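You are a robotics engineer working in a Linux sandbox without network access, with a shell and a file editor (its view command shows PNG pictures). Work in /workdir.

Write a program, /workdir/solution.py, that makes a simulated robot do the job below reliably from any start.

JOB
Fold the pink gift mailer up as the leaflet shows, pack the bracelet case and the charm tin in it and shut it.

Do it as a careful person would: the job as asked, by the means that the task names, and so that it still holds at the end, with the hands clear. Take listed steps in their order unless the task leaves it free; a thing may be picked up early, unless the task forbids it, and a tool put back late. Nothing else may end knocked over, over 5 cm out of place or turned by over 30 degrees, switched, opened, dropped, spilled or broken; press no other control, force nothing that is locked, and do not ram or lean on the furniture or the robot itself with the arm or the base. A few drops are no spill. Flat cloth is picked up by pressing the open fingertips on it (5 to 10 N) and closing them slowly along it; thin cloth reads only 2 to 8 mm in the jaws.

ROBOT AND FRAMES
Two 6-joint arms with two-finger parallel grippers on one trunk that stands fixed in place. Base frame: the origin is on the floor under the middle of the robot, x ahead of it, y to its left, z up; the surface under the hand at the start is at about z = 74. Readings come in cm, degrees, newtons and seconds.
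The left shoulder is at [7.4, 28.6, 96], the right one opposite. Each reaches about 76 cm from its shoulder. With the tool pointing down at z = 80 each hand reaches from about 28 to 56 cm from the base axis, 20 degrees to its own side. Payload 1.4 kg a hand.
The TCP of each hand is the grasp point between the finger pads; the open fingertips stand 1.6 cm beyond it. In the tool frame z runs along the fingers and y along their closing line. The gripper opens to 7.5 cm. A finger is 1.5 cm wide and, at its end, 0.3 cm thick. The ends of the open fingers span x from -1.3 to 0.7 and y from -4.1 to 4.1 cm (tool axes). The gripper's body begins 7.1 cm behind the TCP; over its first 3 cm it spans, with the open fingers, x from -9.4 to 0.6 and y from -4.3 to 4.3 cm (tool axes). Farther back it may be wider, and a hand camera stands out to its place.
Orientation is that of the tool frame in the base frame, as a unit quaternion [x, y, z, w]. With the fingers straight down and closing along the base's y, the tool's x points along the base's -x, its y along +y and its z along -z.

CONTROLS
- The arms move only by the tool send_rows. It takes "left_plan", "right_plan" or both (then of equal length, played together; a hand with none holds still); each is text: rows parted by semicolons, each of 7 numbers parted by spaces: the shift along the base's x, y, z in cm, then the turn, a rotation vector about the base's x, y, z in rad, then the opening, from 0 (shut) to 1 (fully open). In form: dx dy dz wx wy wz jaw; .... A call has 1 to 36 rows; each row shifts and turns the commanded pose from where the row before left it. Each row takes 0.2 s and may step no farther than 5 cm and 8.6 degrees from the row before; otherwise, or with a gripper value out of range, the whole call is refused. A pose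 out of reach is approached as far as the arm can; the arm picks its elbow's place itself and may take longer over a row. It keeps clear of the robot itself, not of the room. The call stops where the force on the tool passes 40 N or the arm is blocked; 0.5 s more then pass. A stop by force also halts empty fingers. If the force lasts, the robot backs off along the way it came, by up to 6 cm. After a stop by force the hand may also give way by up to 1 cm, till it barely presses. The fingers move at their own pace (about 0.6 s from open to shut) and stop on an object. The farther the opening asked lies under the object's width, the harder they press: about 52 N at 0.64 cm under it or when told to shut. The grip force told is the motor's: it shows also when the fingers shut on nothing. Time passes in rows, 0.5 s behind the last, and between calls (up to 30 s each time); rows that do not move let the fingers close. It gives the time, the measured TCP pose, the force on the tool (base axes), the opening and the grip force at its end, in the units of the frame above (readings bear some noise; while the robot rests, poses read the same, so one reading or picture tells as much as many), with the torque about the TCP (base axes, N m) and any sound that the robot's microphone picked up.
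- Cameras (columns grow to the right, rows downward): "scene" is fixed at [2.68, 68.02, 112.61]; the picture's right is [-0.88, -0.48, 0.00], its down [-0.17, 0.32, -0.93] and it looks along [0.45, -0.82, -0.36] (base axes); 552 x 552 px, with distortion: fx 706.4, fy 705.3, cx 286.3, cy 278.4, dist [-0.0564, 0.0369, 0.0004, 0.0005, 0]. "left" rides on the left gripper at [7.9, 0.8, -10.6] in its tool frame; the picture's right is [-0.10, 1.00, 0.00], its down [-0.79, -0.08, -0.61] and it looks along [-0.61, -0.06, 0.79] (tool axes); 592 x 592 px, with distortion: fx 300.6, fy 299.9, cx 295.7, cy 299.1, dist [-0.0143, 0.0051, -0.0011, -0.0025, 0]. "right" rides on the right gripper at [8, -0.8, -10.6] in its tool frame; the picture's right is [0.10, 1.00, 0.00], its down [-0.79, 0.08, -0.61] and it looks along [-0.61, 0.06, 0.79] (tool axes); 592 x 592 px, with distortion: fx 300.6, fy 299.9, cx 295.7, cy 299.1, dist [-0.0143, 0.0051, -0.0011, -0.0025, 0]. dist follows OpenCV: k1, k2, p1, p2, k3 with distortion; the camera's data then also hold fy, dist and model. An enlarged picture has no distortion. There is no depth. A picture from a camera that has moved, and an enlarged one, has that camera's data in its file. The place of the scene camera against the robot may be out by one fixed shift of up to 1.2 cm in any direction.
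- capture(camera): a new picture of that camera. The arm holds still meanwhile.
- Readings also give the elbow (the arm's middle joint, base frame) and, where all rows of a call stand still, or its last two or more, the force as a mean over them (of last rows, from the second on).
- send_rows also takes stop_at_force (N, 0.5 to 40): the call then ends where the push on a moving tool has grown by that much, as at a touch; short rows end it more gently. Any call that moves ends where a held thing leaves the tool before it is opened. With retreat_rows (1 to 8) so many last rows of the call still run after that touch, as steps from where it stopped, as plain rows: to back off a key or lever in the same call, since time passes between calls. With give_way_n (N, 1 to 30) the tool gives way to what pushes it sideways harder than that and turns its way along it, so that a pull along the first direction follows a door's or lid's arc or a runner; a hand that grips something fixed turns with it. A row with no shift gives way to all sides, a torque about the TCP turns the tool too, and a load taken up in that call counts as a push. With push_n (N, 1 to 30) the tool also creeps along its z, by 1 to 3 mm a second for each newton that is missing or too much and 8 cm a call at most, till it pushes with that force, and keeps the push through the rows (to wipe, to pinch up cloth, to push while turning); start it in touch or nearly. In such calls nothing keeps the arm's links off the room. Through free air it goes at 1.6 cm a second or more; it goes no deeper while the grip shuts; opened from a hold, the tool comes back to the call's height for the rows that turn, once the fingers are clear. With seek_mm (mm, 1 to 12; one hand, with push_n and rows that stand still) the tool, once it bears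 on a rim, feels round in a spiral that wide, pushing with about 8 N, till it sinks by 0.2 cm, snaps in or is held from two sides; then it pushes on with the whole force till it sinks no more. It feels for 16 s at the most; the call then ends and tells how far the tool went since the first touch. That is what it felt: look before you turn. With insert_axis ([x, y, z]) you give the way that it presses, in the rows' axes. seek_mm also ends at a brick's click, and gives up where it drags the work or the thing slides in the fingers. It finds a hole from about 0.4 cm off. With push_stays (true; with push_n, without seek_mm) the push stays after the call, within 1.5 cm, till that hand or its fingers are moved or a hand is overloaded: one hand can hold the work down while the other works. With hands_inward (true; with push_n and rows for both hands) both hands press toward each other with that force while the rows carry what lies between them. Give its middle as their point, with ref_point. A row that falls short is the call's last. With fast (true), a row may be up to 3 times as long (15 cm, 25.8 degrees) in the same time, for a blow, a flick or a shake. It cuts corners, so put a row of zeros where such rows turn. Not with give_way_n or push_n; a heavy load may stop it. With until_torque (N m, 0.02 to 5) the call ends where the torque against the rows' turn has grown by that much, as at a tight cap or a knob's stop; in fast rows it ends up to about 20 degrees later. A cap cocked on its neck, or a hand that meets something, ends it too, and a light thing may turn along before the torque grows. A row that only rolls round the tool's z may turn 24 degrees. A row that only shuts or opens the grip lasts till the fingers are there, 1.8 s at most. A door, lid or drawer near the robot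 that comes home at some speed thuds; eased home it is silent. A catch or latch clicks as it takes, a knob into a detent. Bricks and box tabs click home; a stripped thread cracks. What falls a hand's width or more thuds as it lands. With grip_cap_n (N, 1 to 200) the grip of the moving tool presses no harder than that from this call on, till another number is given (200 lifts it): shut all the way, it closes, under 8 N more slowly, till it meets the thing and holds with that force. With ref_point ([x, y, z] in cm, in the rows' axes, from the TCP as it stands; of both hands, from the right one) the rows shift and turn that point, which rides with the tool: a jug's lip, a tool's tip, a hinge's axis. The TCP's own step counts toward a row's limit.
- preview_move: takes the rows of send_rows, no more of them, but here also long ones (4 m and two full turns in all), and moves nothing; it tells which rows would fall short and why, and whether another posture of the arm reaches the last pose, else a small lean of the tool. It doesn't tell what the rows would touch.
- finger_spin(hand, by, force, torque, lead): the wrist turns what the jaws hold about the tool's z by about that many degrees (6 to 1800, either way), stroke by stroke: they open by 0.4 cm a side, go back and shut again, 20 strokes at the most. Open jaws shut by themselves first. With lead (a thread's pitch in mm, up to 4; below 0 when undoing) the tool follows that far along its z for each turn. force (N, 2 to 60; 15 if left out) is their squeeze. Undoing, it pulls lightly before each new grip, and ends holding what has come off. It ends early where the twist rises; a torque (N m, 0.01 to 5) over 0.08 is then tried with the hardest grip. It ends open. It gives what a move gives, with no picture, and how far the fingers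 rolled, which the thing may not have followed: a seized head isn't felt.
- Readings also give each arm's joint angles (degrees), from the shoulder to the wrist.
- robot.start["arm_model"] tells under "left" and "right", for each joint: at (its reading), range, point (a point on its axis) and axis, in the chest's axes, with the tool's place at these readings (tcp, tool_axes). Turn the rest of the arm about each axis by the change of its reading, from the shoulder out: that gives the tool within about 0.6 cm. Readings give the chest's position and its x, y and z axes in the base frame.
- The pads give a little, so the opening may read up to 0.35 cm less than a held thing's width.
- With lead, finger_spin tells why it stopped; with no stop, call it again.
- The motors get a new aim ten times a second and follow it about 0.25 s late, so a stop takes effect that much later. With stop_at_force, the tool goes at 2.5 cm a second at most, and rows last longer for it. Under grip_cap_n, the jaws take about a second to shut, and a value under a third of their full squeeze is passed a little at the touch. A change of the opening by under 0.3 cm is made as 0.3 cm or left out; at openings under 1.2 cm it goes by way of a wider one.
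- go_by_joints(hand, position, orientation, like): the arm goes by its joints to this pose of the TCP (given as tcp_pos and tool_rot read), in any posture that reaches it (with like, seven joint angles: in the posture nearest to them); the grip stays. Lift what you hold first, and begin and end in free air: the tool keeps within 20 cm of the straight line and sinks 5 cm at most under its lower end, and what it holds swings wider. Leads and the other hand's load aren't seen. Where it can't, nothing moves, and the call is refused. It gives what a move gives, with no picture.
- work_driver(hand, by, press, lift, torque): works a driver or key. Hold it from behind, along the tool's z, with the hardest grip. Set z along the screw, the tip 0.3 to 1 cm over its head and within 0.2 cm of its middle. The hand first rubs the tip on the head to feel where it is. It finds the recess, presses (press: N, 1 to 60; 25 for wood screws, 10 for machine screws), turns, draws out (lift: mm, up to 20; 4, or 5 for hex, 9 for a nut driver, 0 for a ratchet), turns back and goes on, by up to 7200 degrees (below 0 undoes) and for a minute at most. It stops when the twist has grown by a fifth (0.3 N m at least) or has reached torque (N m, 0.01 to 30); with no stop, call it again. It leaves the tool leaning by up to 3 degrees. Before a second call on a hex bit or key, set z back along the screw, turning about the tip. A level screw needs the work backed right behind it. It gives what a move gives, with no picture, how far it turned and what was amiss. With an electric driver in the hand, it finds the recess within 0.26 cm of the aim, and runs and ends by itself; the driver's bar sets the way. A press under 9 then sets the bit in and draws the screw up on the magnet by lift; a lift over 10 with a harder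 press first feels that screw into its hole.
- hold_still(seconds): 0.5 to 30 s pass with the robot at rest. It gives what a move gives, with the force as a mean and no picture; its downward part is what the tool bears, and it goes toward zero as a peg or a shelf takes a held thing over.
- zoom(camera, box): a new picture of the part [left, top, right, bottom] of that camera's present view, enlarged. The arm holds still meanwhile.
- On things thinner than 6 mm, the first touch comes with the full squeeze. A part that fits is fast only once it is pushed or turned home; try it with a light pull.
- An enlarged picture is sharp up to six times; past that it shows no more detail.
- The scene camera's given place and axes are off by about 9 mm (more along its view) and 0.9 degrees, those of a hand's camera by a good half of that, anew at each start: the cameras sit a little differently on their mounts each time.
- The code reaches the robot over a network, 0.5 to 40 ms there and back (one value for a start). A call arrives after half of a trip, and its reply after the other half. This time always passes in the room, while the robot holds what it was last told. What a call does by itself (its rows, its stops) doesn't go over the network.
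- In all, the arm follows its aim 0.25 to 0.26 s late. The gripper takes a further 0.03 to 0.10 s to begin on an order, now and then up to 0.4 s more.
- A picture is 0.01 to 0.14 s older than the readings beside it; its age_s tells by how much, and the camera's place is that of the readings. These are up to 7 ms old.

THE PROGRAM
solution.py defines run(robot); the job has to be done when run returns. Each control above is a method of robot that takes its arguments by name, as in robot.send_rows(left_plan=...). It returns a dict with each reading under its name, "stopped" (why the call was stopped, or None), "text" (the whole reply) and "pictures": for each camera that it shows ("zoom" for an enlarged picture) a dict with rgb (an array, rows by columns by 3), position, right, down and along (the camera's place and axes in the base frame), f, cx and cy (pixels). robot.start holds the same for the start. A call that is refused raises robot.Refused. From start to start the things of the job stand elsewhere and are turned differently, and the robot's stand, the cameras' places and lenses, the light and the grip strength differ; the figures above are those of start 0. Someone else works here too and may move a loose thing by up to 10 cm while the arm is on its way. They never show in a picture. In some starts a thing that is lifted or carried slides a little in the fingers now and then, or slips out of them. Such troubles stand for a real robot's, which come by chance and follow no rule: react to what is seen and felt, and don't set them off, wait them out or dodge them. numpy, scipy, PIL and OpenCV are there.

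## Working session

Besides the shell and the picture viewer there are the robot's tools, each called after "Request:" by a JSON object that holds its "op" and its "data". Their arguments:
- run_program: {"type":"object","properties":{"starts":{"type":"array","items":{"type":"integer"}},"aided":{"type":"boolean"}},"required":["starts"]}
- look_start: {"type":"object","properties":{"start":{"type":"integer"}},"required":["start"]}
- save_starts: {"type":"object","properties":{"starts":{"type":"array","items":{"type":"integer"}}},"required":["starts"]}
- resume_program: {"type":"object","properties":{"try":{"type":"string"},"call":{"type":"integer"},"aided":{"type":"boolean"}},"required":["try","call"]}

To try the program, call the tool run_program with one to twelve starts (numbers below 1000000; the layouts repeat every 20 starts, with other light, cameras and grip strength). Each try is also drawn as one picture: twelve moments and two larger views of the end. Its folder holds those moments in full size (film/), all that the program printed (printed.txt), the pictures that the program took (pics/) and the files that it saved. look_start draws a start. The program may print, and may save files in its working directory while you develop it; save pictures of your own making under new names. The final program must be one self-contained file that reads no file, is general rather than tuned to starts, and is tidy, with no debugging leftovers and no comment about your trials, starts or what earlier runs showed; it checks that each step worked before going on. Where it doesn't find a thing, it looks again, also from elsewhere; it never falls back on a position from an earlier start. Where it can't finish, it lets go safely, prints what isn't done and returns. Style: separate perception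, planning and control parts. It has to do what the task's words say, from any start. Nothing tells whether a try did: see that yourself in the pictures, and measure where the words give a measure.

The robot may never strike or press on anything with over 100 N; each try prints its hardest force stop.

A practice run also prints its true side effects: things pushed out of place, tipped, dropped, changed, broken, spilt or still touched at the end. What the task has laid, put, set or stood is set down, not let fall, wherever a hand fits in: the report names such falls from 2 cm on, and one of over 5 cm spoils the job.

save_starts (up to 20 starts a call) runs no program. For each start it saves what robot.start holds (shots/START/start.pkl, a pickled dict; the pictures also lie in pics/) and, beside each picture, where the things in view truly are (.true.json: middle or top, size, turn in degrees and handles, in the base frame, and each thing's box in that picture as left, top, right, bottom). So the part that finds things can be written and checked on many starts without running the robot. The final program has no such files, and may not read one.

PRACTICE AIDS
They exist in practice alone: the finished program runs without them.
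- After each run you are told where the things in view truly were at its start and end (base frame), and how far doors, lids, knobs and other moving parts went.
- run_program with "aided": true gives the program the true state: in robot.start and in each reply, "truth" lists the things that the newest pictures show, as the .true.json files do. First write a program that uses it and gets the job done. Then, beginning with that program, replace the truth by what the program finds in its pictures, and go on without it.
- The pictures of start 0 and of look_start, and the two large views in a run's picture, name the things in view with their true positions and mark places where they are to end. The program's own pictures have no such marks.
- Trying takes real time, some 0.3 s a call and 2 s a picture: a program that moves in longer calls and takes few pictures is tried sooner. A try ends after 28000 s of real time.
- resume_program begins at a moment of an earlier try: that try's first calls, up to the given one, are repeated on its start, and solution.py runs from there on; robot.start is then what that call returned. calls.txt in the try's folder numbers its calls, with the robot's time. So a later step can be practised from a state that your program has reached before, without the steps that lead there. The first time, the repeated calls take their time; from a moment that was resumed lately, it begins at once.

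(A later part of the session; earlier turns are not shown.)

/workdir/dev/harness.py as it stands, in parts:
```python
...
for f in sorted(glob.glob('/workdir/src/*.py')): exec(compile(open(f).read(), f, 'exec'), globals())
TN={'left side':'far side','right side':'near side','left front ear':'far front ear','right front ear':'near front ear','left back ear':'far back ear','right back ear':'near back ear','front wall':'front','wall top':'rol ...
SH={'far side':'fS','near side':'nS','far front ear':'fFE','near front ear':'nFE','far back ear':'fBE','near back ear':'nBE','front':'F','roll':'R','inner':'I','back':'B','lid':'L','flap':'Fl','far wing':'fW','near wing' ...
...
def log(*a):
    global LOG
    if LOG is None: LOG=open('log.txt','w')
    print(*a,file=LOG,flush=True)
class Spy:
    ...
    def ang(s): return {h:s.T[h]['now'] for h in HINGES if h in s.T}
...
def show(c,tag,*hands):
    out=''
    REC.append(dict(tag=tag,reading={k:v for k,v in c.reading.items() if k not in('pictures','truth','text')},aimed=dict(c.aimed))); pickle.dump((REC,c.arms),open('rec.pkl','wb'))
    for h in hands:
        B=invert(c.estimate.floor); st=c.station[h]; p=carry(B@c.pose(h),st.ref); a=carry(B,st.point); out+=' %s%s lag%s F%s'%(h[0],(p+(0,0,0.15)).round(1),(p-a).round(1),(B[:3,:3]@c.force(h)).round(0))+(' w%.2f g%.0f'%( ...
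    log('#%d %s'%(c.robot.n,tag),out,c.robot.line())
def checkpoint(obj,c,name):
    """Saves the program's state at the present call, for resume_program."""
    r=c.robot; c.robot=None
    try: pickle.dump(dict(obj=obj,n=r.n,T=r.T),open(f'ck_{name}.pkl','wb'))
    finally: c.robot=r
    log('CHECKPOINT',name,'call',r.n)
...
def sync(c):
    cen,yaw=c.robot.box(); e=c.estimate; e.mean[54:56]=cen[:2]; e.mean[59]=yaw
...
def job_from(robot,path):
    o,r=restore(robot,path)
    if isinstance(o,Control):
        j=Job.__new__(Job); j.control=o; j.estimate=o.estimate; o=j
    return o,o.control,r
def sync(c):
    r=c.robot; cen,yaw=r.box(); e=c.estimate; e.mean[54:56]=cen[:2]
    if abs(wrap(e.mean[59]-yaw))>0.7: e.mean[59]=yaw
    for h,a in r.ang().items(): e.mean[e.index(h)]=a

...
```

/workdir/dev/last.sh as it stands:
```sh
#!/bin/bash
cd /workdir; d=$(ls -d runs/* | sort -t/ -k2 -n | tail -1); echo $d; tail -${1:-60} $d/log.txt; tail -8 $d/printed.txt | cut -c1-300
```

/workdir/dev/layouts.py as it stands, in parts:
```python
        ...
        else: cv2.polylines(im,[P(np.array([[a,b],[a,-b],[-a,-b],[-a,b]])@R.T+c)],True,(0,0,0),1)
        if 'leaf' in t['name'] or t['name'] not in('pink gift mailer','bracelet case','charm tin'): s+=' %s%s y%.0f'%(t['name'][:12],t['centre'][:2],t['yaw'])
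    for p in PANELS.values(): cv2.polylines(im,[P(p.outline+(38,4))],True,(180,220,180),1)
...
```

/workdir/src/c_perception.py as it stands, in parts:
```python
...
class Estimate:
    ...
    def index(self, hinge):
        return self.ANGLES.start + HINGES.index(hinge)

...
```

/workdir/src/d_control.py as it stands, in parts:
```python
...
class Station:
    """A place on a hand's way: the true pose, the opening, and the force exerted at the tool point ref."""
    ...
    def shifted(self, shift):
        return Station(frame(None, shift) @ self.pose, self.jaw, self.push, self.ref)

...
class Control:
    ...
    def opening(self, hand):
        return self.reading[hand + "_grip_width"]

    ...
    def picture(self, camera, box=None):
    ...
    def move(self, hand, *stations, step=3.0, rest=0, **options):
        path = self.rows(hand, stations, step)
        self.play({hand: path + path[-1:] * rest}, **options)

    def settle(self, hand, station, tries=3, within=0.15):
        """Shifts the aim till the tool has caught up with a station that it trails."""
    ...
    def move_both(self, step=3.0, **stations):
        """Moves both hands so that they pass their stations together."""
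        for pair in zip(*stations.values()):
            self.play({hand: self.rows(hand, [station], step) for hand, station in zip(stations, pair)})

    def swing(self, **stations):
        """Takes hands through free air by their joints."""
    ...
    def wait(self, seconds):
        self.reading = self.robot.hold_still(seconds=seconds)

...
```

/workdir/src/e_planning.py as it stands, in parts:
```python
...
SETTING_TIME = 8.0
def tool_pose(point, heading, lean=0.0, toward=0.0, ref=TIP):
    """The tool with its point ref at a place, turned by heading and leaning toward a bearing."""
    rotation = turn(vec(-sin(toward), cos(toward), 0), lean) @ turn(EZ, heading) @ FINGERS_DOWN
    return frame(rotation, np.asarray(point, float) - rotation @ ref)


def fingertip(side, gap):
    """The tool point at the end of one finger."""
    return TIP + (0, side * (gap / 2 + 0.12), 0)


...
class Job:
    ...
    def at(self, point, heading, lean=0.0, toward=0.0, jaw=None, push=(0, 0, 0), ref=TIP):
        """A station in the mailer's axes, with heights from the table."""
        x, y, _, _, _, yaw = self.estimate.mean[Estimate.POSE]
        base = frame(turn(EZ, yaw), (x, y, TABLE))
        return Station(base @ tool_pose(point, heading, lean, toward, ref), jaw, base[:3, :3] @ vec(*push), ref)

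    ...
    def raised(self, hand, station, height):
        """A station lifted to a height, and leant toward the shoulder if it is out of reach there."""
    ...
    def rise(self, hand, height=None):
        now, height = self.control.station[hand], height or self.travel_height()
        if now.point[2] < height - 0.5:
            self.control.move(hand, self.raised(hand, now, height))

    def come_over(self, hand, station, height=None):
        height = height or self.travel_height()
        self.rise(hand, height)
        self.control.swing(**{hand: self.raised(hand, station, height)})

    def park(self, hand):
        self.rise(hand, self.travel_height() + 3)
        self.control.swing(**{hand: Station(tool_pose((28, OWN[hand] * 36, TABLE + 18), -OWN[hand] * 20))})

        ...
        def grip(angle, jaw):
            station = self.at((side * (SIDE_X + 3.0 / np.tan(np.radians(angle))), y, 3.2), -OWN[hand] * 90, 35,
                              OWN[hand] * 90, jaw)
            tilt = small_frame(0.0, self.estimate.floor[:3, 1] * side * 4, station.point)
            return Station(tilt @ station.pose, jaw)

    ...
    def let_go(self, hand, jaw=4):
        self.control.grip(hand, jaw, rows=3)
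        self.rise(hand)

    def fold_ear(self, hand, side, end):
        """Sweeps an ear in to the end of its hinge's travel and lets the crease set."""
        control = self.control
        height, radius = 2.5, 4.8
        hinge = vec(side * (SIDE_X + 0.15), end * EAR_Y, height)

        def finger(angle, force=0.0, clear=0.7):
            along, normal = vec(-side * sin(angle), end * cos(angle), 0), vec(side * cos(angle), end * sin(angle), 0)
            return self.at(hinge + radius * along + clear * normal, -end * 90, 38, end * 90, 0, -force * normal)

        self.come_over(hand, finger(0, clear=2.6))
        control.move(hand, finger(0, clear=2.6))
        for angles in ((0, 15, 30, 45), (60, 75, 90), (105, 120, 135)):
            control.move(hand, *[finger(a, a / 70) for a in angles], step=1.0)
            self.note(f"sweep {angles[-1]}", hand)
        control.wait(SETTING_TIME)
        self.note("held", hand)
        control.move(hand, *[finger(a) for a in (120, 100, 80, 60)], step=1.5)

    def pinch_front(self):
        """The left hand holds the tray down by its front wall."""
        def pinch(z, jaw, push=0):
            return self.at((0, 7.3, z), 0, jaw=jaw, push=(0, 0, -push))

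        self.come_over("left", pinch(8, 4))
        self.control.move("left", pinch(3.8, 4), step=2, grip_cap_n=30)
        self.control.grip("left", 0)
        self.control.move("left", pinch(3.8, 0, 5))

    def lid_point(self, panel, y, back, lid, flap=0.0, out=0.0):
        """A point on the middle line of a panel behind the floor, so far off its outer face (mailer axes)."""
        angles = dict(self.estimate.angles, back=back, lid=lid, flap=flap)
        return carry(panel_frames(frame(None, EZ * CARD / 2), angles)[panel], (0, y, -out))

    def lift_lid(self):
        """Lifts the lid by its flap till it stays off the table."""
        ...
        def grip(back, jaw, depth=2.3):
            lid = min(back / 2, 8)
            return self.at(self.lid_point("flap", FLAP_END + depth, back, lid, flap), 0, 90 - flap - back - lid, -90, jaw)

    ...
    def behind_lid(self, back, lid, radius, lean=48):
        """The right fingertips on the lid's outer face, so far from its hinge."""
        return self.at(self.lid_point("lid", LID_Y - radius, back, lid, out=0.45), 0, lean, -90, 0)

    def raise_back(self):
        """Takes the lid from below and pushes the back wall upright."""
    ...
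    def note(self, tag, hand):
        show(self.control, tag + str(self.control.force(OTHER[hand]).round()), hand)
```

```bash
cd /workdir && dev/last.sh | cut -c1-200
```

```text
runs/044_start14
#304 start  box 37.5 3.4 74.1 y0 t0 | F=90 R=92 I=87 Fl=27 fS=90 fFE=90? fBE=82 fW=27 nS=90 nFE=90? nBE=74 nW=22
#315 held  box 37.4 3.7 74.1 y0 t0 | 
#318 edge[-2.  2. 20.]  r[ 11.3 -23.8   2.5] lag[-0.1 -0.3 -0.5] F[ 9. -2. -4.] | L=1 fW=56
#323 over[ 0.  1. 19.]  r[  5.1 -23.5   1.7] lag[ 0.2 -0.7 -0.6] F[ 4. -1. -1.] | L=0 fW=158
#325 far  | fW=93
#330 edge[-1.  1. 18.]  r[-11.8 -23.7   2.7] lag[-0.4 -0.2 -0.3] F[-4.  2. -4.] | nW=54
#334 over[-0.  1. 18.]  r[ -5.  -23.5   1.7] lag[-1.  -0.4 -0.3] F[-5. -1.  4.] box 37.4 3.5 74.2 y0 t0 | nW=160
#336 near  | nW=96
#341 edge[-1.  1. 19.]  r[ -0.2 -30.9   2.7] lag[-0.2 -0.  -0.2] F[ 6. -5. -3.] | Fl=46
#345 over[-0.  1. 18.]  r[  0.1 -26.3   3.6] lag[-0.2 -0.4 -0.4] F[-0. -3. -2.] | Fl=112
#347 flap  | Fl=65
#350 end  | 
CHECKPOINT wings call 350
#355 pinch  | I=89
#355 pinch  l[-0.1  7.4  3.7] lag[ 0.   0.  -0.1] F[-1.  1.  6.] w0.90 g37 | 
#358 flap gripped[-6.  3.  5.]  r[ -0.2 -28.8   2.4] lag[-0.2 -0.1  0. ] F[-2.  0.  3.] w0.23 g34 | Fl=63
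#360 lid lifted[-3.  2.  5.]  r[  0.  -21.7  15.4] lag[ 0.   0.  -0.4] F[-6. -3. -2.] w0.23 g33 box 37.5 3.4 74.4 y1 t2 | F=90 B=11 L=36 Fl=58
#364 lid  box 37.5 3.4 74.2 y0 t1 | B=-2 L=14 Fl=65
CHECKPOINT lid call 364
#367 under[-2.  1.  5.]  r[ -0.  -26.    3.8] lag[-0.  -0.7 -0.7] F[ 4. -3. -3.] box 37.5 3.4 74.2 y0 t0 | R=91 B=1 L=18
#368 under[-2.  2.  6.]  r[  0.  -23.6   8.5] lag[ 0.  -0.9 -0.9] F[ 5. -4. -2.] | B=7 L=31
#369 under[-1.  1.  5.]  r[ -0.1 -19.7  12.3] lag[-0.1 -0.8 -0.9] F[ 4. -2. -3.] box 37.5 3.5 74.3 y0 t1 | B=11 L=47
#370 under[-1.  0.  5.]  r[ -0.3 -16.6  14.2] lag[-0.3 -0.8 -0.8] F[ 2. -1. -4.] | L=63 nBE=75
#371 push[-1.  1.  5.]  r[ -0.3 -14.6  13.6] lag[-0.3 -0.6 -0.4] F[-0. -1.  2.] | L=72
#372 push[-0.  1.  6.]  r[ -0.3 -12.    9.7] lag[-0.3 -0.6 -0.3] F[-1. -2.  3.] box 37.5 3.5 74.2 y0 t0 | L=87
#373 push[1. 3. 6.]  r[ -0.4 -11.2   4.4] lag[-0.4 -1.2 -0.6] F[-1. -8.  4.] box 37.4 4.6 74.2 y0 t0 | B=12 L=91 fBE=87 nBE=88
#374 push[4. 6. 6.]  r[-0.7 -9.9  4.1] lag[-0.7 -1.7 -0.9] F[ -4. -16.   8.] box 37.2 5.8 74.1 y-1 t0 | fBE=89 nBE=89
#375 back up[2. 9. 5.]  r[-0.5 -9.3  4.3] lag[-1.  -2.1 -1.4] F[ -7. -17.   6.] box 37.3 6.4 74.2 y0 t0 | B=14 fBE=100 nBE=98
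#377 up  | fBE=103 nBE=99
#383 free  box 37.1 4.7 74.1 y-1 t0 | F=90 R=88 I=92 B=0 L=46 fBE=83 nBE=82
CHECKPOINT back call 383
#390 at  r[  5.6 -45.3   0.4] lag[ 0.  -0.2 -0.4] F[ 4. -1. -1.] w7.45 g0 | 
#391 grip  r[  5.6 -45.4   0.5] lag[ 0.1 -0.3 -0.4] F[-2.  0.  0.] w5.17 g54 | 
#392 lift  r[  5.5 -45.6   1.8] lag[ 0.  -0.3 -0.7] F[ 1. -0. -4.] w5.17 g54 | 
  TEXT 393 right hand out of reach, approached as far as the arm can: row 11 (row 11: the arm would meet the robot's body; short by 1.1 cm and 0.0 degrees)
    self.play({hand: path + path[-1:] * rest}, **options)
    ~~~~~~~~~^^^^^^^^^^^^^^^^^^^^^^^^^^^^^^^^^^^^^^^^^^^^
  File "/workdir/dev/harness.py", line 85, in _spy_play
    _play(self,paths,**kw)
    ~~~~~^^^^^^^^^^^^^^^^^
  File "/workdir/src/d_control.py", line 161, in play
    raise Trouble(f"a move was cut short: {fault}")
harness.Trouble: a move was cut short: right hand out of reach, approached as far as the arm can
```

```bash
cd /workdir && cut -c1-170 runs/026_start14/log.txt; grep -h "BE=" runs/03[2468]_start14/log.txt | cut -c1-200
```

```text
#77 start  box 38.2 3.9 74.1 y-3 t0 | I=9 fS=80 fFE=-1? fBE=-1 nS=79
#83 grip  box 38.1 3.7 74.2 y-2 t0 | fS=86
#83 grip  r[ 8.7 -4.1  3. ] lag[-0.1 -0.2 -0.2] F[ 4.  2. -1.] w0.23 g53 | 
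#86 sweep 45  l[ 6.3 11.1  2.5] lag[ 0.4 -0.1  0. ] F[ 8.  1. -0.] box 37.9 3.7 74.2 y-2 t0 | fFE=45
#87 sweep 90  l[4.2 7.8 2.6] lag[ 0.2 -0.2  0.1] F[ 6.  1. -3.] | fFE=94
#88 sweep 135  l[5.4 4.1 3. ] lag[ 0.5 -0.4  0.5] F[-5.  2.  1.] | fFE=144
#89 held  l[5.5 4.  3. ] lag[ 0.6 -0.4  0.5] F[-4.  2.  2.] | fFE=145
#94 ear  | fS=80 fFE=86
#99 grip  box 37.8 3.9 74.2 y-1 t0 | nS=86
#99 grip  r[-8.9 -4.2  3.1] lag[-0.2 -0.2 -0.1] F[-3. -2.  2.] w0.23 g46 | 
#102 sweep 45  l[-6.  11.1  2.8] lag[-0.1 -0.1  0.3] F[-5.  1.  3.] box 38.7 3.3 74.2 y-3 t0 | nS=84 nFE=39
#103 sweep 90  l[-4.3  7.8  2.8] lag[-0.3 -0.2  0.3] F[-4.  3.  2.] | nFE=91
#104 sweep 135  l[-5.5  4.3  2.6] lag[-0.6 -0.2  0.1] F[-1.  3.  1.] | nFE=149
#105 held  l[-5.4  4.2  2.6] lag[-0.5 -0.2  0.1] F[-1.  2. -0.] | 
#110 ear  box 38.6 3.5 74.2 y-2 t0 | nS=80 nFE=88
#115 grip  | fS=86
#115 grip  l[8.8 4.  3.3] lag[ 0.  -0.1  0.1] F[ 2.  0. -0.] w0.23 g52 | 
#118 sweep 45  r[  6.  -11.3   2.3] lag[ 0.1 -0.1 -0.2] F[ 7.  1. -2.] | fBE=45
#119 sweep 90  r[ 3.9 -8.   2.5] lag[-0.1  0.  -0. ] F[-2. -4. -1.] | fBE=89
#120 sweep 135  r[ 5.4 -4.2  2.8] lag[0.5 0.2 0.3] F[-6. -5.  2.] | fBE=141
#121 held  r[ 5.4 -4.1  2.8] lag[0.5 0.3 0.3] F[-5. -3.  2.] | 
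#126 ear  | fS=81 fBE=83
#131 grip  box 39.1 3.4 74.2 y-2 t0 | nS=85
#131 grip  l[-8.9  3.9  3.4] lag[ 0.3 -0.2  0.2] F[-3.  1.  1.] w0.23 g46 | 
#134 sweep 45  r[ -5.9 -11.2   2.7] lag[0.  0.  0.2] F[-4. -2.  2.] box 39.3 3.6 74.2 y-1 t0 | nBE=47
#135 sweep 90  r[-4.  -8.   2.7] lag[-0.   0.   0.2] F[-4. -4.  1.] | nBE=88
#136 sweep 135  r[-5.6 -4.6  2.5] lag[-0.6 -0.2  0. ] F[-3. -5.  3.] | nBE=138
#137 held  r[-5.5 -4.6  2.5] lag[-0.6 -0.1 -0. ] F[-2. -4.  3.] | 
#142 ear  | nS=80 nBE=82
CHECKPOINT ears call 142
#143 start  box 39.4 3.6 74.1 y-1 t0 | I=9 fS=80 fFE=86 fBE=83 nS=80 nFE=88 nBE=82
#167 start  box 39.4 3.7 74.1 y-1 t0 | F=90 R=34 I=67 fS=81 fFE=94 fBE=83 nS=90 nFE=90 nBE=82
#194 right off[-0.  1. -3.]  l[-0.1  7.3  9.1] lag[-0.1 -0.  -0.3] F[ 1. -0. -2.] w6.00 g0 box 39.6 3.8 74.1 y0 t0 | nS=80 nBE=74
#173 start  box 39.4 3.7 74.1 y-1 t0 | F=89 R=37 I=111 fS=85 fFE=90 fBE=83 nS=90 nFE=90 nBE=82
#177 right off[ 1.  0. -3.]  l[-0.2  7.2  1.9] lag[-0.2 -0.1  0.1] F[ 3. -2.  2.] w1.27 g3 | nBE=74
#180 start  box 39.4 3.7 74.1 y-1 t0 | F=90 R=52 I=121 fS=88 fFE=90? fBE=83 nS=89 nFE=90 nBE=74
```

```bash
cd /workdir && python3 - <<'E'
p='src/e_planning.py'; s=open(p).read()
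a=s.index('    def fold_ear('); b=s.index('    def pinch_front(')
s=s[:a]+'''    def fold_ear(self, hand, side, end, start, stop):
        """Sweeps an ear in, well past square, and lets the crease set."""
        control = self.control
        hinge = vec(side * (SIDE_X + 0.15), end * EAR_Y, 2.5)

        def finger(angle, force=0.0, clear=0.7):
            along, normal = vec(-side * sin(angle), end * cos(angle), 0), vec(side * cos(angle), end * sin(angle), 0)
            radius = np.interp(angle, (90, 140), (4.8, 3.9))
            return self.at(hinge + radius * along + clear * normal, -end * 90, 38, end * 90, 0, -force * normal)

        self.come_over(hand, finger(start, clear=2.6))
        control.move(hand, finger(start, clear=2.6))
        control.move(hand, *[finger(a, a / 70) for a in [*np.arange(start, stop, 15), stop]], step=1.0)
        control.settle(hand, finger(stop, stop / 70))
        control.wait(SETTING_TIME)
        self.note("held", hand)
        control.move(hand, *[finger(a) for a in (120, 100, 80, 60)], step=1.5)

'''+s[b:]
open(p,'w').write(s)
E
cat > solution.py <<'E'
import sys,re; sys.path.insert(0,'/workdir/dev')
from harness import *
def run(robot):
    j,c,r=job_from(robot,'/workdir/runs/044_start14/ck_wings.pkl')
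    mock=type(robot).__name__=='Mock'
    def look(t,**a):
        c.picture('scene'); sync(c); show(c,t)
        if mock:
            for k,v in a.items(): j.estimate.mean[j.estimate.index(k.replace('_',' '))]=v
    look('start')
    j.pinch_front(); look('pinch',flap=63)
    for s in (1,-1):
        for stop in (142,150):
            j.fold_ear('right',s,-1,70,stop); j.rise('right'); look('ear')
            if mock or r.ang()[SIDES[s]+' back ear']>89: break
    j.let_go('left'); j.park('left')
    for name,h,hd_put,put in (('bracelet case','right',90,(3.2,-0.2)),('charm tin','left',0,(-3.6,-0.2))):
        t=r.T[name]; x,y,_=t['centre']; hd=(t['yaw']+60)%180-60 if h=='right' else -20
        def S(p,hd,jaw): return Station(tool_pose(vec(p[0],p[1],TABLE+p[2]),hd),jaw)
        c.move(h,j.raised(h,c.station[h],TABLE+10)); c.swing(**{h:S((x,y,10),hd,7.5)})
        c.move(h,S((x,y,3),hd,7.5),grip_cap_n=200); c.move(h,S((x,y,0.5),hd,7.5),step=1); c.settle(h,S((x,y,0.5),hd,7.5)); show(c,'at',h)
        c.grip(h,0); show(c,'grip',h)
        c.move(h,S((x,y,8.5),hd,0),step=2); show(c,'lift',h)
        def B(x,y,z,jaw=0): return j.at((x,y,z),hd_put,jaw=jaw)
        c.move(h,B(*put,8.5)); c.settle(h,B(*put,8.5)); look('over')
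        c.move(h,B(*put,2),step=2); c.move(h,B(*put,0.8),step=0.6); c.settle(h,B(*put,0.8)); show(c,'down',h)
        c.grip(h,c.opening(h)+1.2,rows=4); c.move(h,B(*put,9,None)); look('put'); log(r.T[name])
        if h=='right': c.move(h,B(0,-30,9,None))
    checkpoint(j,c,'packed')
    j.pinch_front(); j.lift_lid(); look('lid',lid=14,flap=63)
    checkpoint(j,c,'lid')
    j.raise_back(); c.wait(5); look('up',back=90,flap=63)
    checkpoint(j,c,'back')
E
python3 dev/mock.py 14 runs/044_start14/ck_wings.pkl 2>&1 | tail -12
```

```text
mock ok
```

Request:
{"op": "resume_program", "data": {"try": "044_start14", "call": 350, "aided": true}}

```text
start 14: the program ran to its end; ended at 787 s after 107 calls; force stops 0; side effects: gift mailer front is still touched; gift mailer inner is still touched; gift mailer back is still touched; picture: runs/045_start14/film.png
truly, at the start (base frame, cm): pink gift mailer middle [38.2, 3.9, 74.1], turned 177.0 degrees; bracelet case middle [41.8, -40.7, 74.9], turned 24.0 degrees; pink gift mailer inside top [38.2, 3.7, 74.3], turned 177.0 degrees; charm tin middle [38.3, 33.7, 74.8], turned -66.0 degrees; pink gift mailer wall top middle [38.8, 17.6, 74.1], turned to -0.0 degrees (shut 90.0, open 0.0); pink gift mailer front wall middle [38.7, 14.4, 74.1], turned to -0.0 degrees (shut 90.0, open 0.0); pink gift mailer inner wall middle [38.9, 20.7, 74.1], turned to -0.0 degrees (shut 90.0, open 0.0); pink gift mailer right front ear middle [27.2, 14.6, 74.1], turned to -0.0 degrees (shut 90.0, open 0.0); pink gift mailer left front ear middle [50.1, 13.6, 74.1], turned to -0.0 degrees (shut 90.0, open 0.0); pink gift mailer right lid wing middle [26.8, -16.5, 74.1], turned to 0.0 degrees (shut 90.0, open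 0.0); pink gift mailer right side middle [26.7, 4.4, 74.1], turned to -0.0 degrees (shut 90.0, open 0.0); pink gift mailer lid middle [37.2, -16.6, 74.1], turned to 0.0 degrees (shut 90.0, open 0.0); pink gift mailer right back ear middle [26.2, -5.9, 74.1], turned to 0.0 degrees (shut 90.0, open 0.0); pink gift mailer back wall middle [37.7, -6.7, 74.1], turned to -0.0 degrees (shut 90.0, open 0.0); pink gift mailer lid flap middle [36.8, -26.2, 74.1], turned to 0.0 degrees (shut 90.0, open 0.0); pink gift mailer left side middle [49.7, 3.3, 74.1], turned to -0.0 degrees (shut 90.0, open 0.0)
truly, at the end (base frame, cm): pink gift mailer middle [37.3, 3.7, 74.1], turned 180.0 degrees; bracelet case middle [40.5, 3.4, 75.2], turned 90.0 degrees; pink gift mailer inside top [37.3, 3.5, 74.3], turned 180.0 degrees; charm tin middle [33.8, 3.6, 75.1], turned -46.0 degrees; pink gift mailer wall top middle [37.4, 11.0, 79.9], turned to 89.8 degrees (shut 90.0, open 0.0); pink gift mailer inner wall middle [37.4, 10.7, 77.0], turned to 90.7 degrees (shut 90.0, open 0.0); pink gift mailer front wall middle [37.4, 11.4, 77.0], turned to 89.7 degrees (shut 90.0, open 0.0); pink gift mailer back wall middle [37.3, -4.5, 77.0], turned to 80.3 degrees (shut 90.0, open 0.0); pink gift mailer left back ear middle [43.1, -3.7, 77.0], turned to 88.9 degrees (shut 90.0, open 0.0); pink gift mailer right back ear middle [31.6, -3.7, 77.0], turned to 88.9 degrees (shut 90.0, open 0.0); pink gift mailer lid middle [37.3, -6.1, 86.8], turned to 0.6 degrees (shut 90.0, open 0.0); pink gift mailer left lid wing middle [45.4, -4.0, 87.5], turned to 92.7 degrees (shut 90.0, open 0.0); pink gift mailer right side middle [28.6, 3.7, 77.0], turned to 89.3 degrees (shut 90.0, open 0.0); pink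 gift mailer right lid wing middle [29.3, -4.0, 87.5], turned to 95.3 degrees (shut 90.0, open 0.0); pink gift mailer left side middle [46.0, 3.7, 77.0], turned to 89.3 degrees (shut 90.0, open 0.0); pink gift mailer lid flap middle [37.3, -5.2, 95.3], turned to 64.3 degrees (shut 90.0, open 0.0)
truly, parts that move: pink gift mailer wall top turns from 90 (shut) to 0 (open) degrees: -0 at the start, -0 to 91.9 on the way, 89.8 at the end; pink gift mailer front wall turns from 90 (shut) to 0 (open) degrees: -0 at the start, -0 to 90.3 on the way, 89.7 at the end; pink gift mailer inner wall turns from 90 (shut) to 0 (open) degrees: -0 at the start, -0 to 90.7 on the way, 90.7 at the end; pink gift mailer right front ear turns from 90 (shut) to 0 (open) degrees: -0 at the start, -0 to -0 on the way, -0 at the end; pink gift mailer left front ear turns from 90 (shut) to 0 (open) degrees: -0 at the start, -0 to -0 on the way, -0 at the end; pink gift mailer right lid wing turns from 90 (shut) to 0 (open) degrees: 0 at the start, 0 to 160 on the way, 95.3 at the end; pink gift mailer right side turns from 90 (shut) to 0 (open) degrees: -0 at the start, -0 to 89.5 on the way, 89.3 at the end; pink gift mailer lid turns from 90 (shut) to 0 (open) degrees: 0 at the start, -1.1 to 13.2 on the way, 0.6 at the end
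```

```bash
cd /workdir && dev/last.sh | cut -c1-200
```

```text
runs/045_start14
#351 start  box 37.3 3.6 74.2 y0 t0 | F=90 R=92 I=88 Fl=65 fS=89 fFE=90? fBE=82 fW=93 nS=89 nFE=90? nBE=74 nW=95
#356 pinch  | I=89
#361 held[-3.  1.  6.]  r[ 5.8 -4.7  2.4] lag[0.3 0.  0.1] F[ 2. -0.  1.] | fBE=145
#364 ear  | fBE=85
#371 held[ 1. -1.  7.]  r[ 6.3 -4.3  2.4] lag[ 0.4 -0.  -0.2] F[ 1. -0. -3.] | fBE=153
#374 ear  | fBE=89
#379 held[ 0. -0.  7.]  r[-5.9 -4.7  2.5] lag[-0.5 -0.  -0.1] F[-3. -3.  2.] | nBE=146
#382 ear  | nBE=86
#388 held[ 0. -0.  7.]  r[-6.1 -4.3  2.6] lag[-0.5 -0.  -0.1] F[0. 1. 1.] | nBE=152
#391 ear  | nBE=89
#400 at  r[  4.5 -44.4   0.4] lag[-0.1 -0.2 -0.1] F[-7.  1.  2.] w7.47 g0 | R=90
#401 grip  r[  4.5 -44.4   0.4] lag[-0.1 -0.2 -0.1] F[ 3. -1.  3.] w5.17 g54 | 
#402 lift  r[  4.8 -44.5   7.8] lag[ 0.3 -0.2 -0.7] F[ 0. -1. -3.] w5.17 g54 | 
#407 over  | 
#411 down  r[ 3.2 -0.1  0.8] lag[-0.2 -0.3 -0. ] F[-8. -8.  2.] w5.17 g54 | 
#414 put  | 
{'name': 'bracelet case', 'centre': [40.5, 3.3, 75.2], 'size': [8.4, 5.4, 1.8], 'yaw': 90.0, 'tilt': 0, 'foot_top_z': [74.3, 76.1]}
#420 at  l[ 1.  30.1  0.5] lag[-0.1  0.   0.1] F[-3.  1.  2.] w7.50 g0 | 
#421 grip  l[ 1.  30.1  0.4] lag[-0.1  0.   0. ] F[1. 0. 2.] w4.85 g54 | 
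#422 lift  l[ 1.2 30.2  8.1] lag[ 0.2  0.1 -0.4] F[ 1. -1. -3.] w4.85 g54 | 
#425 over  | 
#428 down  l[-3.7 -0.1  0.7] lag[-0.1  0.1  0.1] F[-5.  4.  1.] w4.85 g54 | 
#431 put  | 
{'name': 'charm tin', 'centre': [33.8, 3.4, 75.1], 'size': [5.0, 5.0, 1.7], 'yaw': -46.0, 'tilt': 0, 'foot_top_z': [74.3, 76.0]}
CHECKPOINT packed call 431
#438 flap gripped[-4.  2.  6.]  r[ -0.  -28.8   2.4] lag[-0. -0. -0.] F[ 1. -0.  3.] w0.23 g33 | I=91 Fl=64
#440 lid lifted[-2.  1.  6.]  r[  0.1 -22.   15.5] lag[ 0.1 -0.3 -0.2] F[ 2. -0.  1.] w0.23 g33 box 37.4 3.6 74.2 y0 t1 | B=30 L=13 Fl=65
#444 lid  box 37.3 3.6 74.1 y0 t0 | B=8 L=-1
CHECKPOINT lid call 444
#447 under[-1.  1.  7.]  r[  0.  -26.3   3.8] lag[ 0.  -0.7 -0.7] F[ 3. -5. -3.] | B=14 L=1
#448 under[-1.  1.  7.]  r[  0.1 -23.9   8.5] lag[ 0.1 -0.8 -0.9] F[ 1. -2. -3.] | B=25 L=8
#449 under[-0.  2.  7.]  r[ -0.  -20.1  12.6] lag[-0.  -0.7 -0.8] F[ 6. -3. -2.] | B=38 L=12
#450 under[-1.  1.  6.]  r[ -0.4 -15.2  15.5] lag[-0.4 -0.6 -0.7] F[ 0. -2. -3.] | B=56
#451 push[-1.  0.  5.]  r[ -0.4 -14.6  13.7] lag[-0.4 -0.6 -0.3] F[-2. -1.  2.] | B=58 L=9
#452 push[-1.  1.  6.]  r[ -0.4 -12.    9.8] lag[-0.4 -0.6 -0.2] F[-1. -1.  2.] | B=64 L=8
#453 push[-1.  0.  7.]  r[ -0.5 -10.4   4.9] lag[-0.5 -0.4 -0.1] F[ 0. -2.  2.] | B=62 L=5 Fl=64
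#454 push[1. 1. 7.]  r[-0.4 -8.4  5.4] lag[-0.4 -0.2  0.4] F[-6. -6.  7.] | B=82 L=1
#455 back up[ 0. -0.  6.]  r[-0.3 -8.   5.4] lag[-0.6 -0.   0.7] F[-5. -5.  9.] | B=86
#457 up  | B=80
CHECKPOINT back call 457
```

```bash
cd /workdir && cat > solution.py <<'E'
import sys,re; sys.path.insert(0,'/workdir/dev')
from harness import *
def run(robot):
    j,c,r=job_from(robot,'/workdir/runs/045_start14/ck_back.pkl')
    mock=type(robot).__name__=='Mock'
    def look(t,**a):
        c.picture('scene'); sync(c); show(c,t)
    R,L='right','left'
    def lid(a,rad=4.5,force=4):
        n=vec(0,cos(a),-sin(a))
        return j.at(j.lid_point('lid',LID_Y-rad,90,a,out=0.3),0,48,-90,0,force*n)
    c.move(R,j.behind_lid(78,0,0.0),j.behind_lid(80,3,4.5),lid(5),lid(15),step=1); j.note('lid15',R)
    def stop(z,lean,gap): return j.at((0,8.0,z),0,lean,90,gap,ref=fingertip(1,gap))
    c.move(L,stop(3.8,0,1.2),rest=2); c.move(L,stop(4.2,0,3),stop(4.8,15,3),stop(4.9,55,3),stop(4.9,55,1.8),step=1); show(c,'backstop',L,R)
    for a in (25,35,45,57):
        c.move(R,lid(a-5),lid(a),step=0.8); j.note('lid%d'%a,R)
    look('half')
    checkpoint(j,c,'half')
    def tip(y,z,lean=55): return j.at((0,y,z),0,lean,90,0)
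    def flap(a,f): return j.at(j.lid_point('flap',FLAP_Y-3.8,90,a,f,out=0.35),0,55,90,0)
    c.move(L,tip(12.5,8),tip(13,13),flap(58,35),step=2)
    for f in (60,80,100,115):
        c.move(L,flap(58,f-10),flap(58,f),step=0.8); show(c,'flap%d'%f,L,R)
    for a,l in ((64,tip(5.6,8.6)),(70,tip(5.6,7.8)),(76,tip(5.9,7.3)),(80,tip(6.2,7.0))):
        c.move_both(step=0.8,left=[l],right=[lid(a)]); show(c,'in%d'%a,L,R)
    look('in')
    checkpoint(j,c,'in')
    c.move(L,tip(9,8),tip(9,11,40),tip(4.5,11,30),step=1.5); show(c,'over',L)
    for z in (8.5,7.5,6.7,6.0,5.6):
        c.move(L,tip(4.5,z,30),step=0.6); show(c,'down',L,R)
    c.move(R,lid(80,force=0).shifted((0,-3,4))); show(c,'right off',L)
    c.wait(10); look('held')
    for z in (6.3,7,8,10):
        c.move(L,tip(4.5,z,30),step=0.6); show(c,'up',L)
    c.wait(10); look('end')
    c.picture('scene',(200,230,440,470))
E
python3 dev/mock.py 14 runs/045_start14/ck_back.pkl 2>&1 | tail -12
```

```text
mock ok
```

Request:
{"op": "resume_program", "data": {"try": "045_start14", "call": 457, "aided": true}}

```text
start 14: the program ran to its end; ended at 843 s after 34 calls; force stops 0; side effects: gift mailer lid is still touched; picture: runs/046_start14/film.png
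truly, at the start (base frame, cm): pink gift mailer middle [38.2, 3.9, 74.1], turned 177.0 degrees; bracelet case middle [41.8, -40.7, 74.9], turned 24.0 degrees; pink gift mailer inside top [38.2, 3.7, 74.3], turned 177.0 degrees; charm tin middle [38.3, 33.7, 74.8], turned -66.0 degrees; pink gift mailer wall top middle [38.8, 17.6, 74.1], turned to -0.0 degrees (shut 90.0, open 0.0); pink gift mailer front wall middle [38.7, 14.4, 74.1], turned to -0.0 degrees (shut 90.0, open 0.0); pink gift mailer inner wall middle [38.9, 20.7, 74.1], turned to -0.0 degrees (shut 90.0, open 0.0); pink gift mailer right front ear middle [27.2, 14.6, 74.1], turned to -0.0 degrees (shut 90.0, open 0.0); pink gift mailer left front ear middle [50.1, 13.6, 74.1], turned to -0.0 degrees (shut 90.0, open 0.0); pink gift mailer right lid wing middle [26.8, -16.5, 74.1], turned to 0.0 degrees (shut 90.0, open 0.0); pink gift mailer right side middle [26.7, 4.4, 74.1], turned to -0.0 degrees (shut 90.0, open 0.0); pink gift mailer lid middle [37.2, -16.6, 74.1], turned to 0.0 degrees (shut 90.0, open 0.0); pink gift mailer right back ear middle [26.2, -5.9, 74.1], turned to 0.0 degrees (shut 90.0, open 0.0); pink gift mailer back wall middle [37.7, -6.7, 74.1], turned to -0.0 degrees (shut 90.0, open 0.0); pink gift mailer lid flap middle [36.8, -26.2, 74.1], turned to 0.0 degrees (shut 90.0, open 0.0); pink gift mailer left side middle [49.7, 3.3, 74.1], turned to -0.0 degrees (shut 90.0, open 0.0)
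truly, at the end (base frame, cm): pink gift mailer middle [37.8, 7.3, 74.1], turned -179.0 degrees; bracelet case middle [40.9, 7.1, 75.2], turned 91.0 degrees; charm tin middle [34.2, 7.0, 75.1], turned -45.0 degrees; pink gift mailer lid middle [37.9, -0.4, 86.2], turned to 42.2 degrees (shut 90.0, open 0.0); pink gift mailer wall top middle [37.6, 14.6, 79.9], turned to 87.8 degrees (shut 90.0, open 0.0); pink gift mailer inner wall middle [37.6, 14.2, 77.1], turned to 91.5 degrees (shut 90.0, open 0.0); pink gift mailer front wall middle [37.6, 14.9, 77.0], turned to 89.5 degrees (shut 90.0, open 0.0); pink gift mailer right lid wing middle [29.9, 1.6, 85.8], turned to 94.7 degrees (shut 90.0, open 0.0); pink gift mailer back wall middle [38.0, -1.6, 76.8], turned to 66.2 degrees (shut 90.0, open 0.0); pink gift mailer left lid wing middle [46.0, 1.9, 85.8], turned to 92.2 degrees (shut 90.0, open 0.0); pink gift mailer lid flap middle [37.9, 4.2, 93.0], turned to 69.0 degrees (shut 90.0, open 0.0); pink gift mailer right front ear middle [31.9, 14.5, 77.0], turned to 89.6 degrees (shut 90.0, open 0.0); pink gift mailer right back ear middle [32.2, -0.2, 77.0], turned to 88.8 degrees (shut 90.0, open 0.0); pink gift mailer left back ear middle [43.7, 0.0, 77.0], turned to 88.8 degrees (shut 90.0, open 0.0); pink gift mailer left side middle [46.5, 7.4, 77.0], turned to 89.2 degrees (shut 90.0, open 0.0); pink gift mailer right side middle [29.1, 7.1, 77.0], turned to 89.2 degrees (shut 90.0, open 0.0)
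truly, parts that move: pink gift mailer wall top turns from 90 (shut) to 0 (open) degrees: -0 at the start, -0 to 91.7 on the way, 87.8 at the end; pink gift mailer front wall turns from 90 (shut) to 0 (open) degrees: -0 at the start, -0 to 90.4 on the way, 89.5 at the end; pink gift mailer inner wall turns from 90 (shut) to 0 (open) degrees: -0 at the start, -0 to 91.5 on the way, 91.5 at the end; pink gift mailer right front ear turns from 90 (shut) to 0 (open) degrees: -0 at the start, -0 to 89.6 on the way, 89.6 at the end; pink gift mailer left front ear turns from 90 (shut) to 0 (open) degrees: -0 at the start, -0 to -0 on the way, -0 at the end; pink gift mailer right lid wing turns from 90 (shut) to 0 (open) degrees: 0 at the start, 0 to 95.4 on the way, 94.7 at the end; pink gift mailer right side turns from 90 (shut) to 0 (open) degrees: -0 at the start, -0 to 89.4 on the way, 89.2 at the end; pink gift mailer lid turns from 90 (shut) to 0 (open) degrees: 0 at the start, -1.1 to 69.6 on the way, 42.2 at the end
```

```bash
cd /workdir && dev/last.sh | cut -c1-200
```

```text
runs/046_start14
#458 lid15[1. 0. 6.]  r[-0.3 -7.1 10.2] lag[-0.3 -0.4 -0.1] F[-5. -3.  3.] box 37.3 3.7 74.2 y0 t0 | F=90 R=90 I=91 B=90 L=7 Fl=64 fS=89 fFE=90? fBE=90 fW=93 nS=89 nFE=90? nBE=90 nW=95
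#460 backstop  l[0.1 8.3 4.6] lag[ 0.1  0.3 -0.3] F[-6.  0.  3.] w1.75 g0 r[-0.2 -7.  10.2] lag[-0.2 -0.2 -0.1] F[-4. -2.  2.] box 37.5 4.1 74.1 y1 t0 | R=88 L=4
#461 lid25[-4.  0.  2.]  r[-0.3 -6.4  9.9] lag[-0.3 -0.4 -0.2] F[-4. -4.  3.] | L=11
#462 lid35[-5.  1.  2.]  r[-0.4 -5.9  9.3] lag[-0.4 -0.6 -0.4] F[-2. -6.  3.] box 37.5 4.2 74.1 y0 t0 | L=17
#463 lid45[-3.  1.  2.]  r[-0.5 -5.3  8.8] lag[-0.5 -0.6 -0.5] F[-6. -6.  5.] | L=29
#464 lid57[-4.  1.  2.]  r[-0.5 -4.6  8.2] lag[-0.5 -0.5 -0.4] F[-4. -4.  5.] | L=44
#465 half  | 
CHECKPOINT half call 465
#467 flap60  l[-0.1  8.2 11.9] lag[-0.1  0.2 -0. ] F[0. 2. 3.] r[-0.6 -5.1  8.2] lag[-0.4 -0.5 -0.4] F[-4. -3.  6.] box 37.5 4.3 74.1 y1 t0 | L=46
#468 flap80  l[-0.1  7.5 10.9] lag[-0.1  0.2  0. ] F[-1.  1.  2.] r[-0.6 -5.1  8.2] lag[-0.4 -0.5 -0.4] F[-4. -3.  5.] | 
#469 flap100  l[-0.1  6.3 10.1] lag[-0.1  0.1  0.1] F[-1.  1.  2.] r[-0.6 -5.1  8.2] lag[-0.4 -0.5 -0.4] F[-4. -4.  5.] | 
#470 flap115  l[-0.1  5.4  9.8] lag[-0.1  0.1  0.1] F[1. 1. 2.] r[-0.6 -5.1  8.2] lag[-0.4 -0.5 -0.4] F[-3. -4.  5.] | 
#471 in64  l[-0.1  5.6  8.6] lag[-0.1  0.   0. ] F[-3. -1.  2.] r[-0.5 -4.2  7.9] lag[-0.5 -0.5 -0.2] F[-6. -6.  7.] box 37.6 5.0 74.1 y1 t0 | L=51
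#472 in70  l[-0.1  5.7  7.9] lag[-0.1  0.1  0.1] F[-0.  2.  2.] r[-0.5 -4.   7.7] lag[-0.5 -0.5  0. ] F[-3. -7.  9.] | L=53 Fl=68
#473 in76  l[-0.1  6.   7.2] lag[-0.1  0.1 -0.1] F[0. 1. 2.] r[-0.5 -3.8  7.6] lag[-0.5 -0.4  0.3] F[-3. -9. 12.] box 37.6 5.3 74.1 y0 t0 | L=54 Fl=71
#474 in80  l[-0.   6.3  6.9] lag[-0.   0.1 -0.1] F[-4.  1.  1.] r[-0.5 -3.5  7.4] lag[-0.5 -0.3  0.5] F[-4. -9. 14.] box 37.6 5.5 74.1 y0 t0 | L=56
#475 in  | 
CHECKPOINT in call 475
#476 over  l[ 0.1  5.2 10.4] lag[ 0.1  0.7 -0.6] F[-3.  4. -4.] box 37.5 6.3 74.1 y1 t0 | L=44 Fl=108
#477 down  l[0.1 5.2 8.3] lag[ 0.1  0.7 -0.2] F[0. 1. 2.] r[-0.6 -4.3  7.7] lag[-0.5  0.1  0.7] F[-1. -3. 10.] | B=88 L=54 Fl=114
#478 down  l[0.1 5.2 7.3] lag[ 0.1  0.7 -0.2] F[1. 2. 2.] r[-0.6 -4.4  7.4] lag[-0.5  0.1  0.5] F[-1. -3.  9.] | B=86 L=61 Fl=115
#479 down  l[0.1 5.2 6.5] lag[ 0.1  0.7 -0.2] F[-0.  1.  3.] r[-0.6 -4.5  7.3] lag[-0.5  0.   0.4] F[-1. -3.  8.] | B=85 L=66
#480 down  l[0.1 5.1 5.9] lag[ 0.1  0.6 -0.1] F[0. 2. 3.] r[-0.5 -4.5  7.1] lag[-0.4 -0.1  0.2] F[-1. -0.  7.] | L=68 Fl=117
#481 down  l[0.1 5.1 5.5] lag[ 0.1  0.6 -0.1] F[0. 2. 3.] r[-0.5 -4.6  7. ] lag[-0.4 -0.1  0.1] F[-1. -2.  6.] | L=70 Fl=118
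#482 right off  l[0.1 4.8 5.6] lag[ 0.1  0.3 -0. ] F[-0.  2.  2.] box 37.8 7.3 74.1 y1 t0 | B=67 L=42 Fl=69 fBE=89 nBE=89
#484 held  | 
#485 up  l[0.1 4.5 6. ] lag[ 0.1  0.  -0.3] F[ 6. -2. -2.] | 
#486 up  l[-0.   4.6  6.7] lag[-0.   0.1 -0.3] F[-0. -1. -4.] | 
#487 up  l[0.1 4.6 7.6] lag[ 0.1  0.1 -0.4] F[ 0. -1. -5.] | B=66
#488 up  l[0.1 4.6 9.6] lag[ 0.1  0.1 -0.4] F[ 2. -1. -4.] | 
#490 end  | 
```

```bash
cd /workdir && cat > solution.py <<'E'
import sys,re; sys.path.insert(0,'/workdir/dev')
from harness import *
def run(robot):
    j,c,r=job_from(robot,'/workdir/runs/045_start14/ck_back.pkl')
    mock=type(robot).__name__=='Mock'
    def look(t,**a):
        c.picture('scene'); sync(c); show(c,t)
    R,L='right','left'
    def lid(a,rad,force=None):
        n=vec(0,cos(a),-sin(a)); force=22/rad if force is None else force
        return j.at(j.lid_point('lid',LID_Y-rad,90,a,out=0.2),0,48,-90,0,force*n)
    c.move(R,j.behind_lid(78,0,0.0),j.behind_lid(80,3,6),lid(5,7),lid(15,7),step=1); j.note('lid15',R)
    def stop(z,lean,gap): return j.at((0,7.9,z),0,lean,90,gap,ref=fingertip(1,gap))
    c.move(L,stop(3.8,0,1.2),rest=2); c.move(L,stop(4.2,0,3),stop(4.8,15,3),stop(4.9,55,3),stop(4.9,55,1.8),step=1); show(c,'backstop',L,R)
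    for a,rad in ((25,8),(35,9.5),(45,10.5),(57,10.5)):
        c.move(R,lid(a-5,rad),lid(a,rad),step=0.8); j.note('lid%d'%a,R)
    look('half'); c.settle(R,lid(58,10.3)); look('half')
    checkpoint(j,c,'half')
    def tip(y,z,lean=55): return j.at((0,y,z),0,lean,90,0)
    def flap(a,f): return j.at(j.lid_point('flap',FLAP_Y-3.8,90,a,f,out=0.35),0,55,90,0)
    c.move(L,tip(12.5,7),tip(14,11),tip(12,14.5),flap(58,35),step=2)
    for f in (60,80,100,115):
        c.move(L,flap(58,f-10),flap(58,f),step=0.8); show(c,'flap%d'%f,L,R)
    for a,l in ((64,tip(5.6,8.6)),(70,tip(5.6,7.8)),(76,tip(5.9,7.3)),(80,tip(6.2,7.0))):
        c.move_both(step=0.8,left=[l],right=[lid(a,10)]); show(c,'in%d'%a,L,R)
    look('in')
    checkpoint(j,c,'in')
    c.move(L,tip(10,8),tip(10,12,40),tip(4.5,12,30),step=1.5); show(c,'over',L)
    for z in (8.5,7.5,6.7,6.0,5.6):
        c.move(L,tip(4.5,z,30),step=0.6); show(c,'down',L,R)
    c.move(R,lid(80,10,0).shifted((0,-3,4))); show(c,'right off',L)
    c.wait(10); look('held')
    for z in (6.3,7,8,10,14):
        c.move(L,tip(4.5,z,30),step=0.6); show(c,'up',L)
    c.wait(10); look('end')
    c.picture('scene',(200,230,440,470))
E
python3 dev/mock.py 14 runs/045_start14/ck_back.pkl 2>&1 | tail -12
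```

```text
CLOSE call 17 ['left', 'right'] hands 1.9 body 16.7 table 8.7 run:25
CLOSE call 18 ['left', 'right'] hands 1.7 body 16.7 table 8.4 run:25
CLOSE call 19 ['left'] hands 1.8 body 19.5 table 8.8 run:28
CLOSE call 20 ['left'] hands 0.3 body 19.5 table 13.7 run:30
CLOSE call 21 ['left'] hands 0.8 body 19.5 table 12.7 run:30
CLOSE call 22 ['left'] hands 1.3 body 19.5 table 11.9 run:30
CLOSE call 23 ['left'] hands 1.7 body 19.5 table 11.2 run:30
CLOSE call 24 ['left'] hands 2.1 body 19.5 table 10.8 run:30
CLOSE call 25 ['right'] hands 4.0 body 16.8 table 12.8 run:31
CLOSE call 29 ['left'] hands 3.9 body 19.5 table 13.7 run:34
CLOSE call 30 ['left'] hands 2.8 body 19.5 table 15.8 run:34
mock ok
```

Request:
{"op": "resume_program", "data": {"try": "045_start14", "call": 457, "aided": true}}

```text
start 14: the program ran to its end; ended at 850 s after 39 calls; force stops 0; side effects: gift mailer flap is still touched; picture: runs/047_start14/film.png
truly, at the start (base frame, cm): pink gift mailer middle [38.2, 3.9, 74.1], turned 177.0 degrees; bracelet case middle [41.8, -40.7, 74.9], turned 24.0 degrees; pink gift mailer inside top [38.2, 3.7, 74.3], turned 177.0 degrees; charm tin middle [38.3, 33.7, 74.8], turned -66.0 degrees; pink gift mailer wall top middle [38.8, 17.6, 74.1], turned to -0.0 degrees (shut 90.0, open 0.0); pink gift mailer front wall middle [38.7, 14.4, 74.1], turned to -0.0 degrees (shut 90.0, open 0.0); pink gift mailer inner wall middle [38.9, 20.7, 74.1], turned to -0.0 degrees (shut 90.0, open 0.0); pink gift mailer right front ear middle [27.2, 14.6, 74.1], turned to -0.0 degrees (shut 90.0, open 0.0); pink gift mailer left front ear middle [50.1, 13.6, 74.1], turned to -0.0 degrees (shut 90.0, open 0.0); pink gift mailer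 right lid wing middle [26.8, -16.5, 74.1], turned to 0.0 degrees (shut 90.0, open 0.0); pink gift mailer right side middle [26.7, 4.4, 74.1], turned to -0.0 degrees (shut 90.0, open 0.0); pink gift mailer lid middle [37.2, -16.6, 74.1], turned to 0.0 degrees (shut 90.0, open 0.0); pink gift mailer right back ear middle [26.2, -5.9, 74.1], turned to 0.0 degrees (shut 90.0, open 0.0); pink gift mailer back wall middle [37.7, -6.7, 74.1], turned to -0.0 degrees (shut 90.0, open 0.0); pink gift mailer lid flap middle [36.8, -26.2, 74.1], turned to 0.0 degrees (shut 90.0, open 0.0); pink gift mailer left side middle [49.7, 3.3, 74.1], turned to -0.0 degrees (shut 90.0, open 0.0)
truly, at the end (base frame, cm): pink gift mailer middle [37.8, 3.6, 74.1], turned -177.0 degrees; bracelet case middle [40.9, 3.6, 75.2], turned 93.0 degrees; pink gift mailer inside top [37.8, 3.4, 74.3], turned -177.0 degrees; charm tin middle [34.1, 3.5, 75.1], turned -43.0 degrees; pink gift mailer lid flap middle [37.5, 9.8, 87.9], turned to 20.6 degrees (shut 90.0, open 0.0); pink gift mailer lid middle [37.9, 1.4, 83.6], turned to 63.9 degrees (shut 90.0, open 0.0); pink gift mailer left lid wing middle [45.9, 3.2, 81.9], turned to 92.2 degrees (shut 90.0, open 0.0); pink gift mailer right lid wing middle [29.8, 2.4, 81.9], turned to 94.6 degrees (shut 90.0, open 0.0); pink gift mailer wall top middle [37.4, 10.9, 79.9], turned to 88.0 degrees (shut 90.0, open 0.0); pink gift mailer back wall middle [38.2, -4.4, 77.0], turned to 84.1 degrees (shut 90.0, open 0.0); pink gift mailer left back ear middle [43.9, -3.5, 77.0], turned to 89.2 degrees (shut 90.0, open 0.0); pink gift mailer right back ear middle [32.4, -4.1, 77.0], turned to 89.2 degrees (shut 90.0, open 0.0); pink gift mailer inner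 wall middle [37.4, 10.5, 77.1], turned to 91.3 degrees (shut 90.0, open 0.0); pink gift mailer front wall middle [37.4, 11.2, 77.0], turned to 89.5 degrees (shut 90.0, open 0.0); pink gift mailer left side middle [46.5, 4.0, 77.0], turned to 89.2 degrees (shut 90.0, open 0.0); pink gift mailer right side middle [29.1, 3.1, 77.0], turned to 89.2 degrees (shut 90.0, open 0.0)
truly, parts that move: pink gift mailer wall top turns from 90 (shut) to 0 (open) degrees: -0 at the start, -0 to 89.8 on the way, 88 at the end; pink gift mailer front wall turns from 90 (shut) to 0 (open) degrees: -0 at the start, -0 to 90.2 on the way, 89.5 at the end; pink gift mailer inner wall turns from 90 (shut) to 0 (open) degrees: -0 at the start, -0 to 91.3 on the way, 91.3 at the end; pink gift mailer right front ear turns from 90 (shut) to 0 (open) degrees: -0 at the start, -0 to 89.8 on the way, 89.6 at the end; pink gift mailer left front ear turns from 90 (shut) to 0 (open) degrees: -0 at the start, -0 to -0 on the way, -0 at the end; pink gift mailer right lid wing turns from 90 (shut) to 0 (open) degrees: 0 at the start, 0 to 95.3 on the way, 94.6 at the end; pink gift mailer right side turns from 90 (shut) to 0 (open) degrees: -0 at the start, -0 to 89.3 on the way, 89.2 at the end; pink gift mailer lid turns from 90 (shut) to 0 (open) degrees: 0 at the start, 0 to 91 on the way, 63.9 at the end
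```

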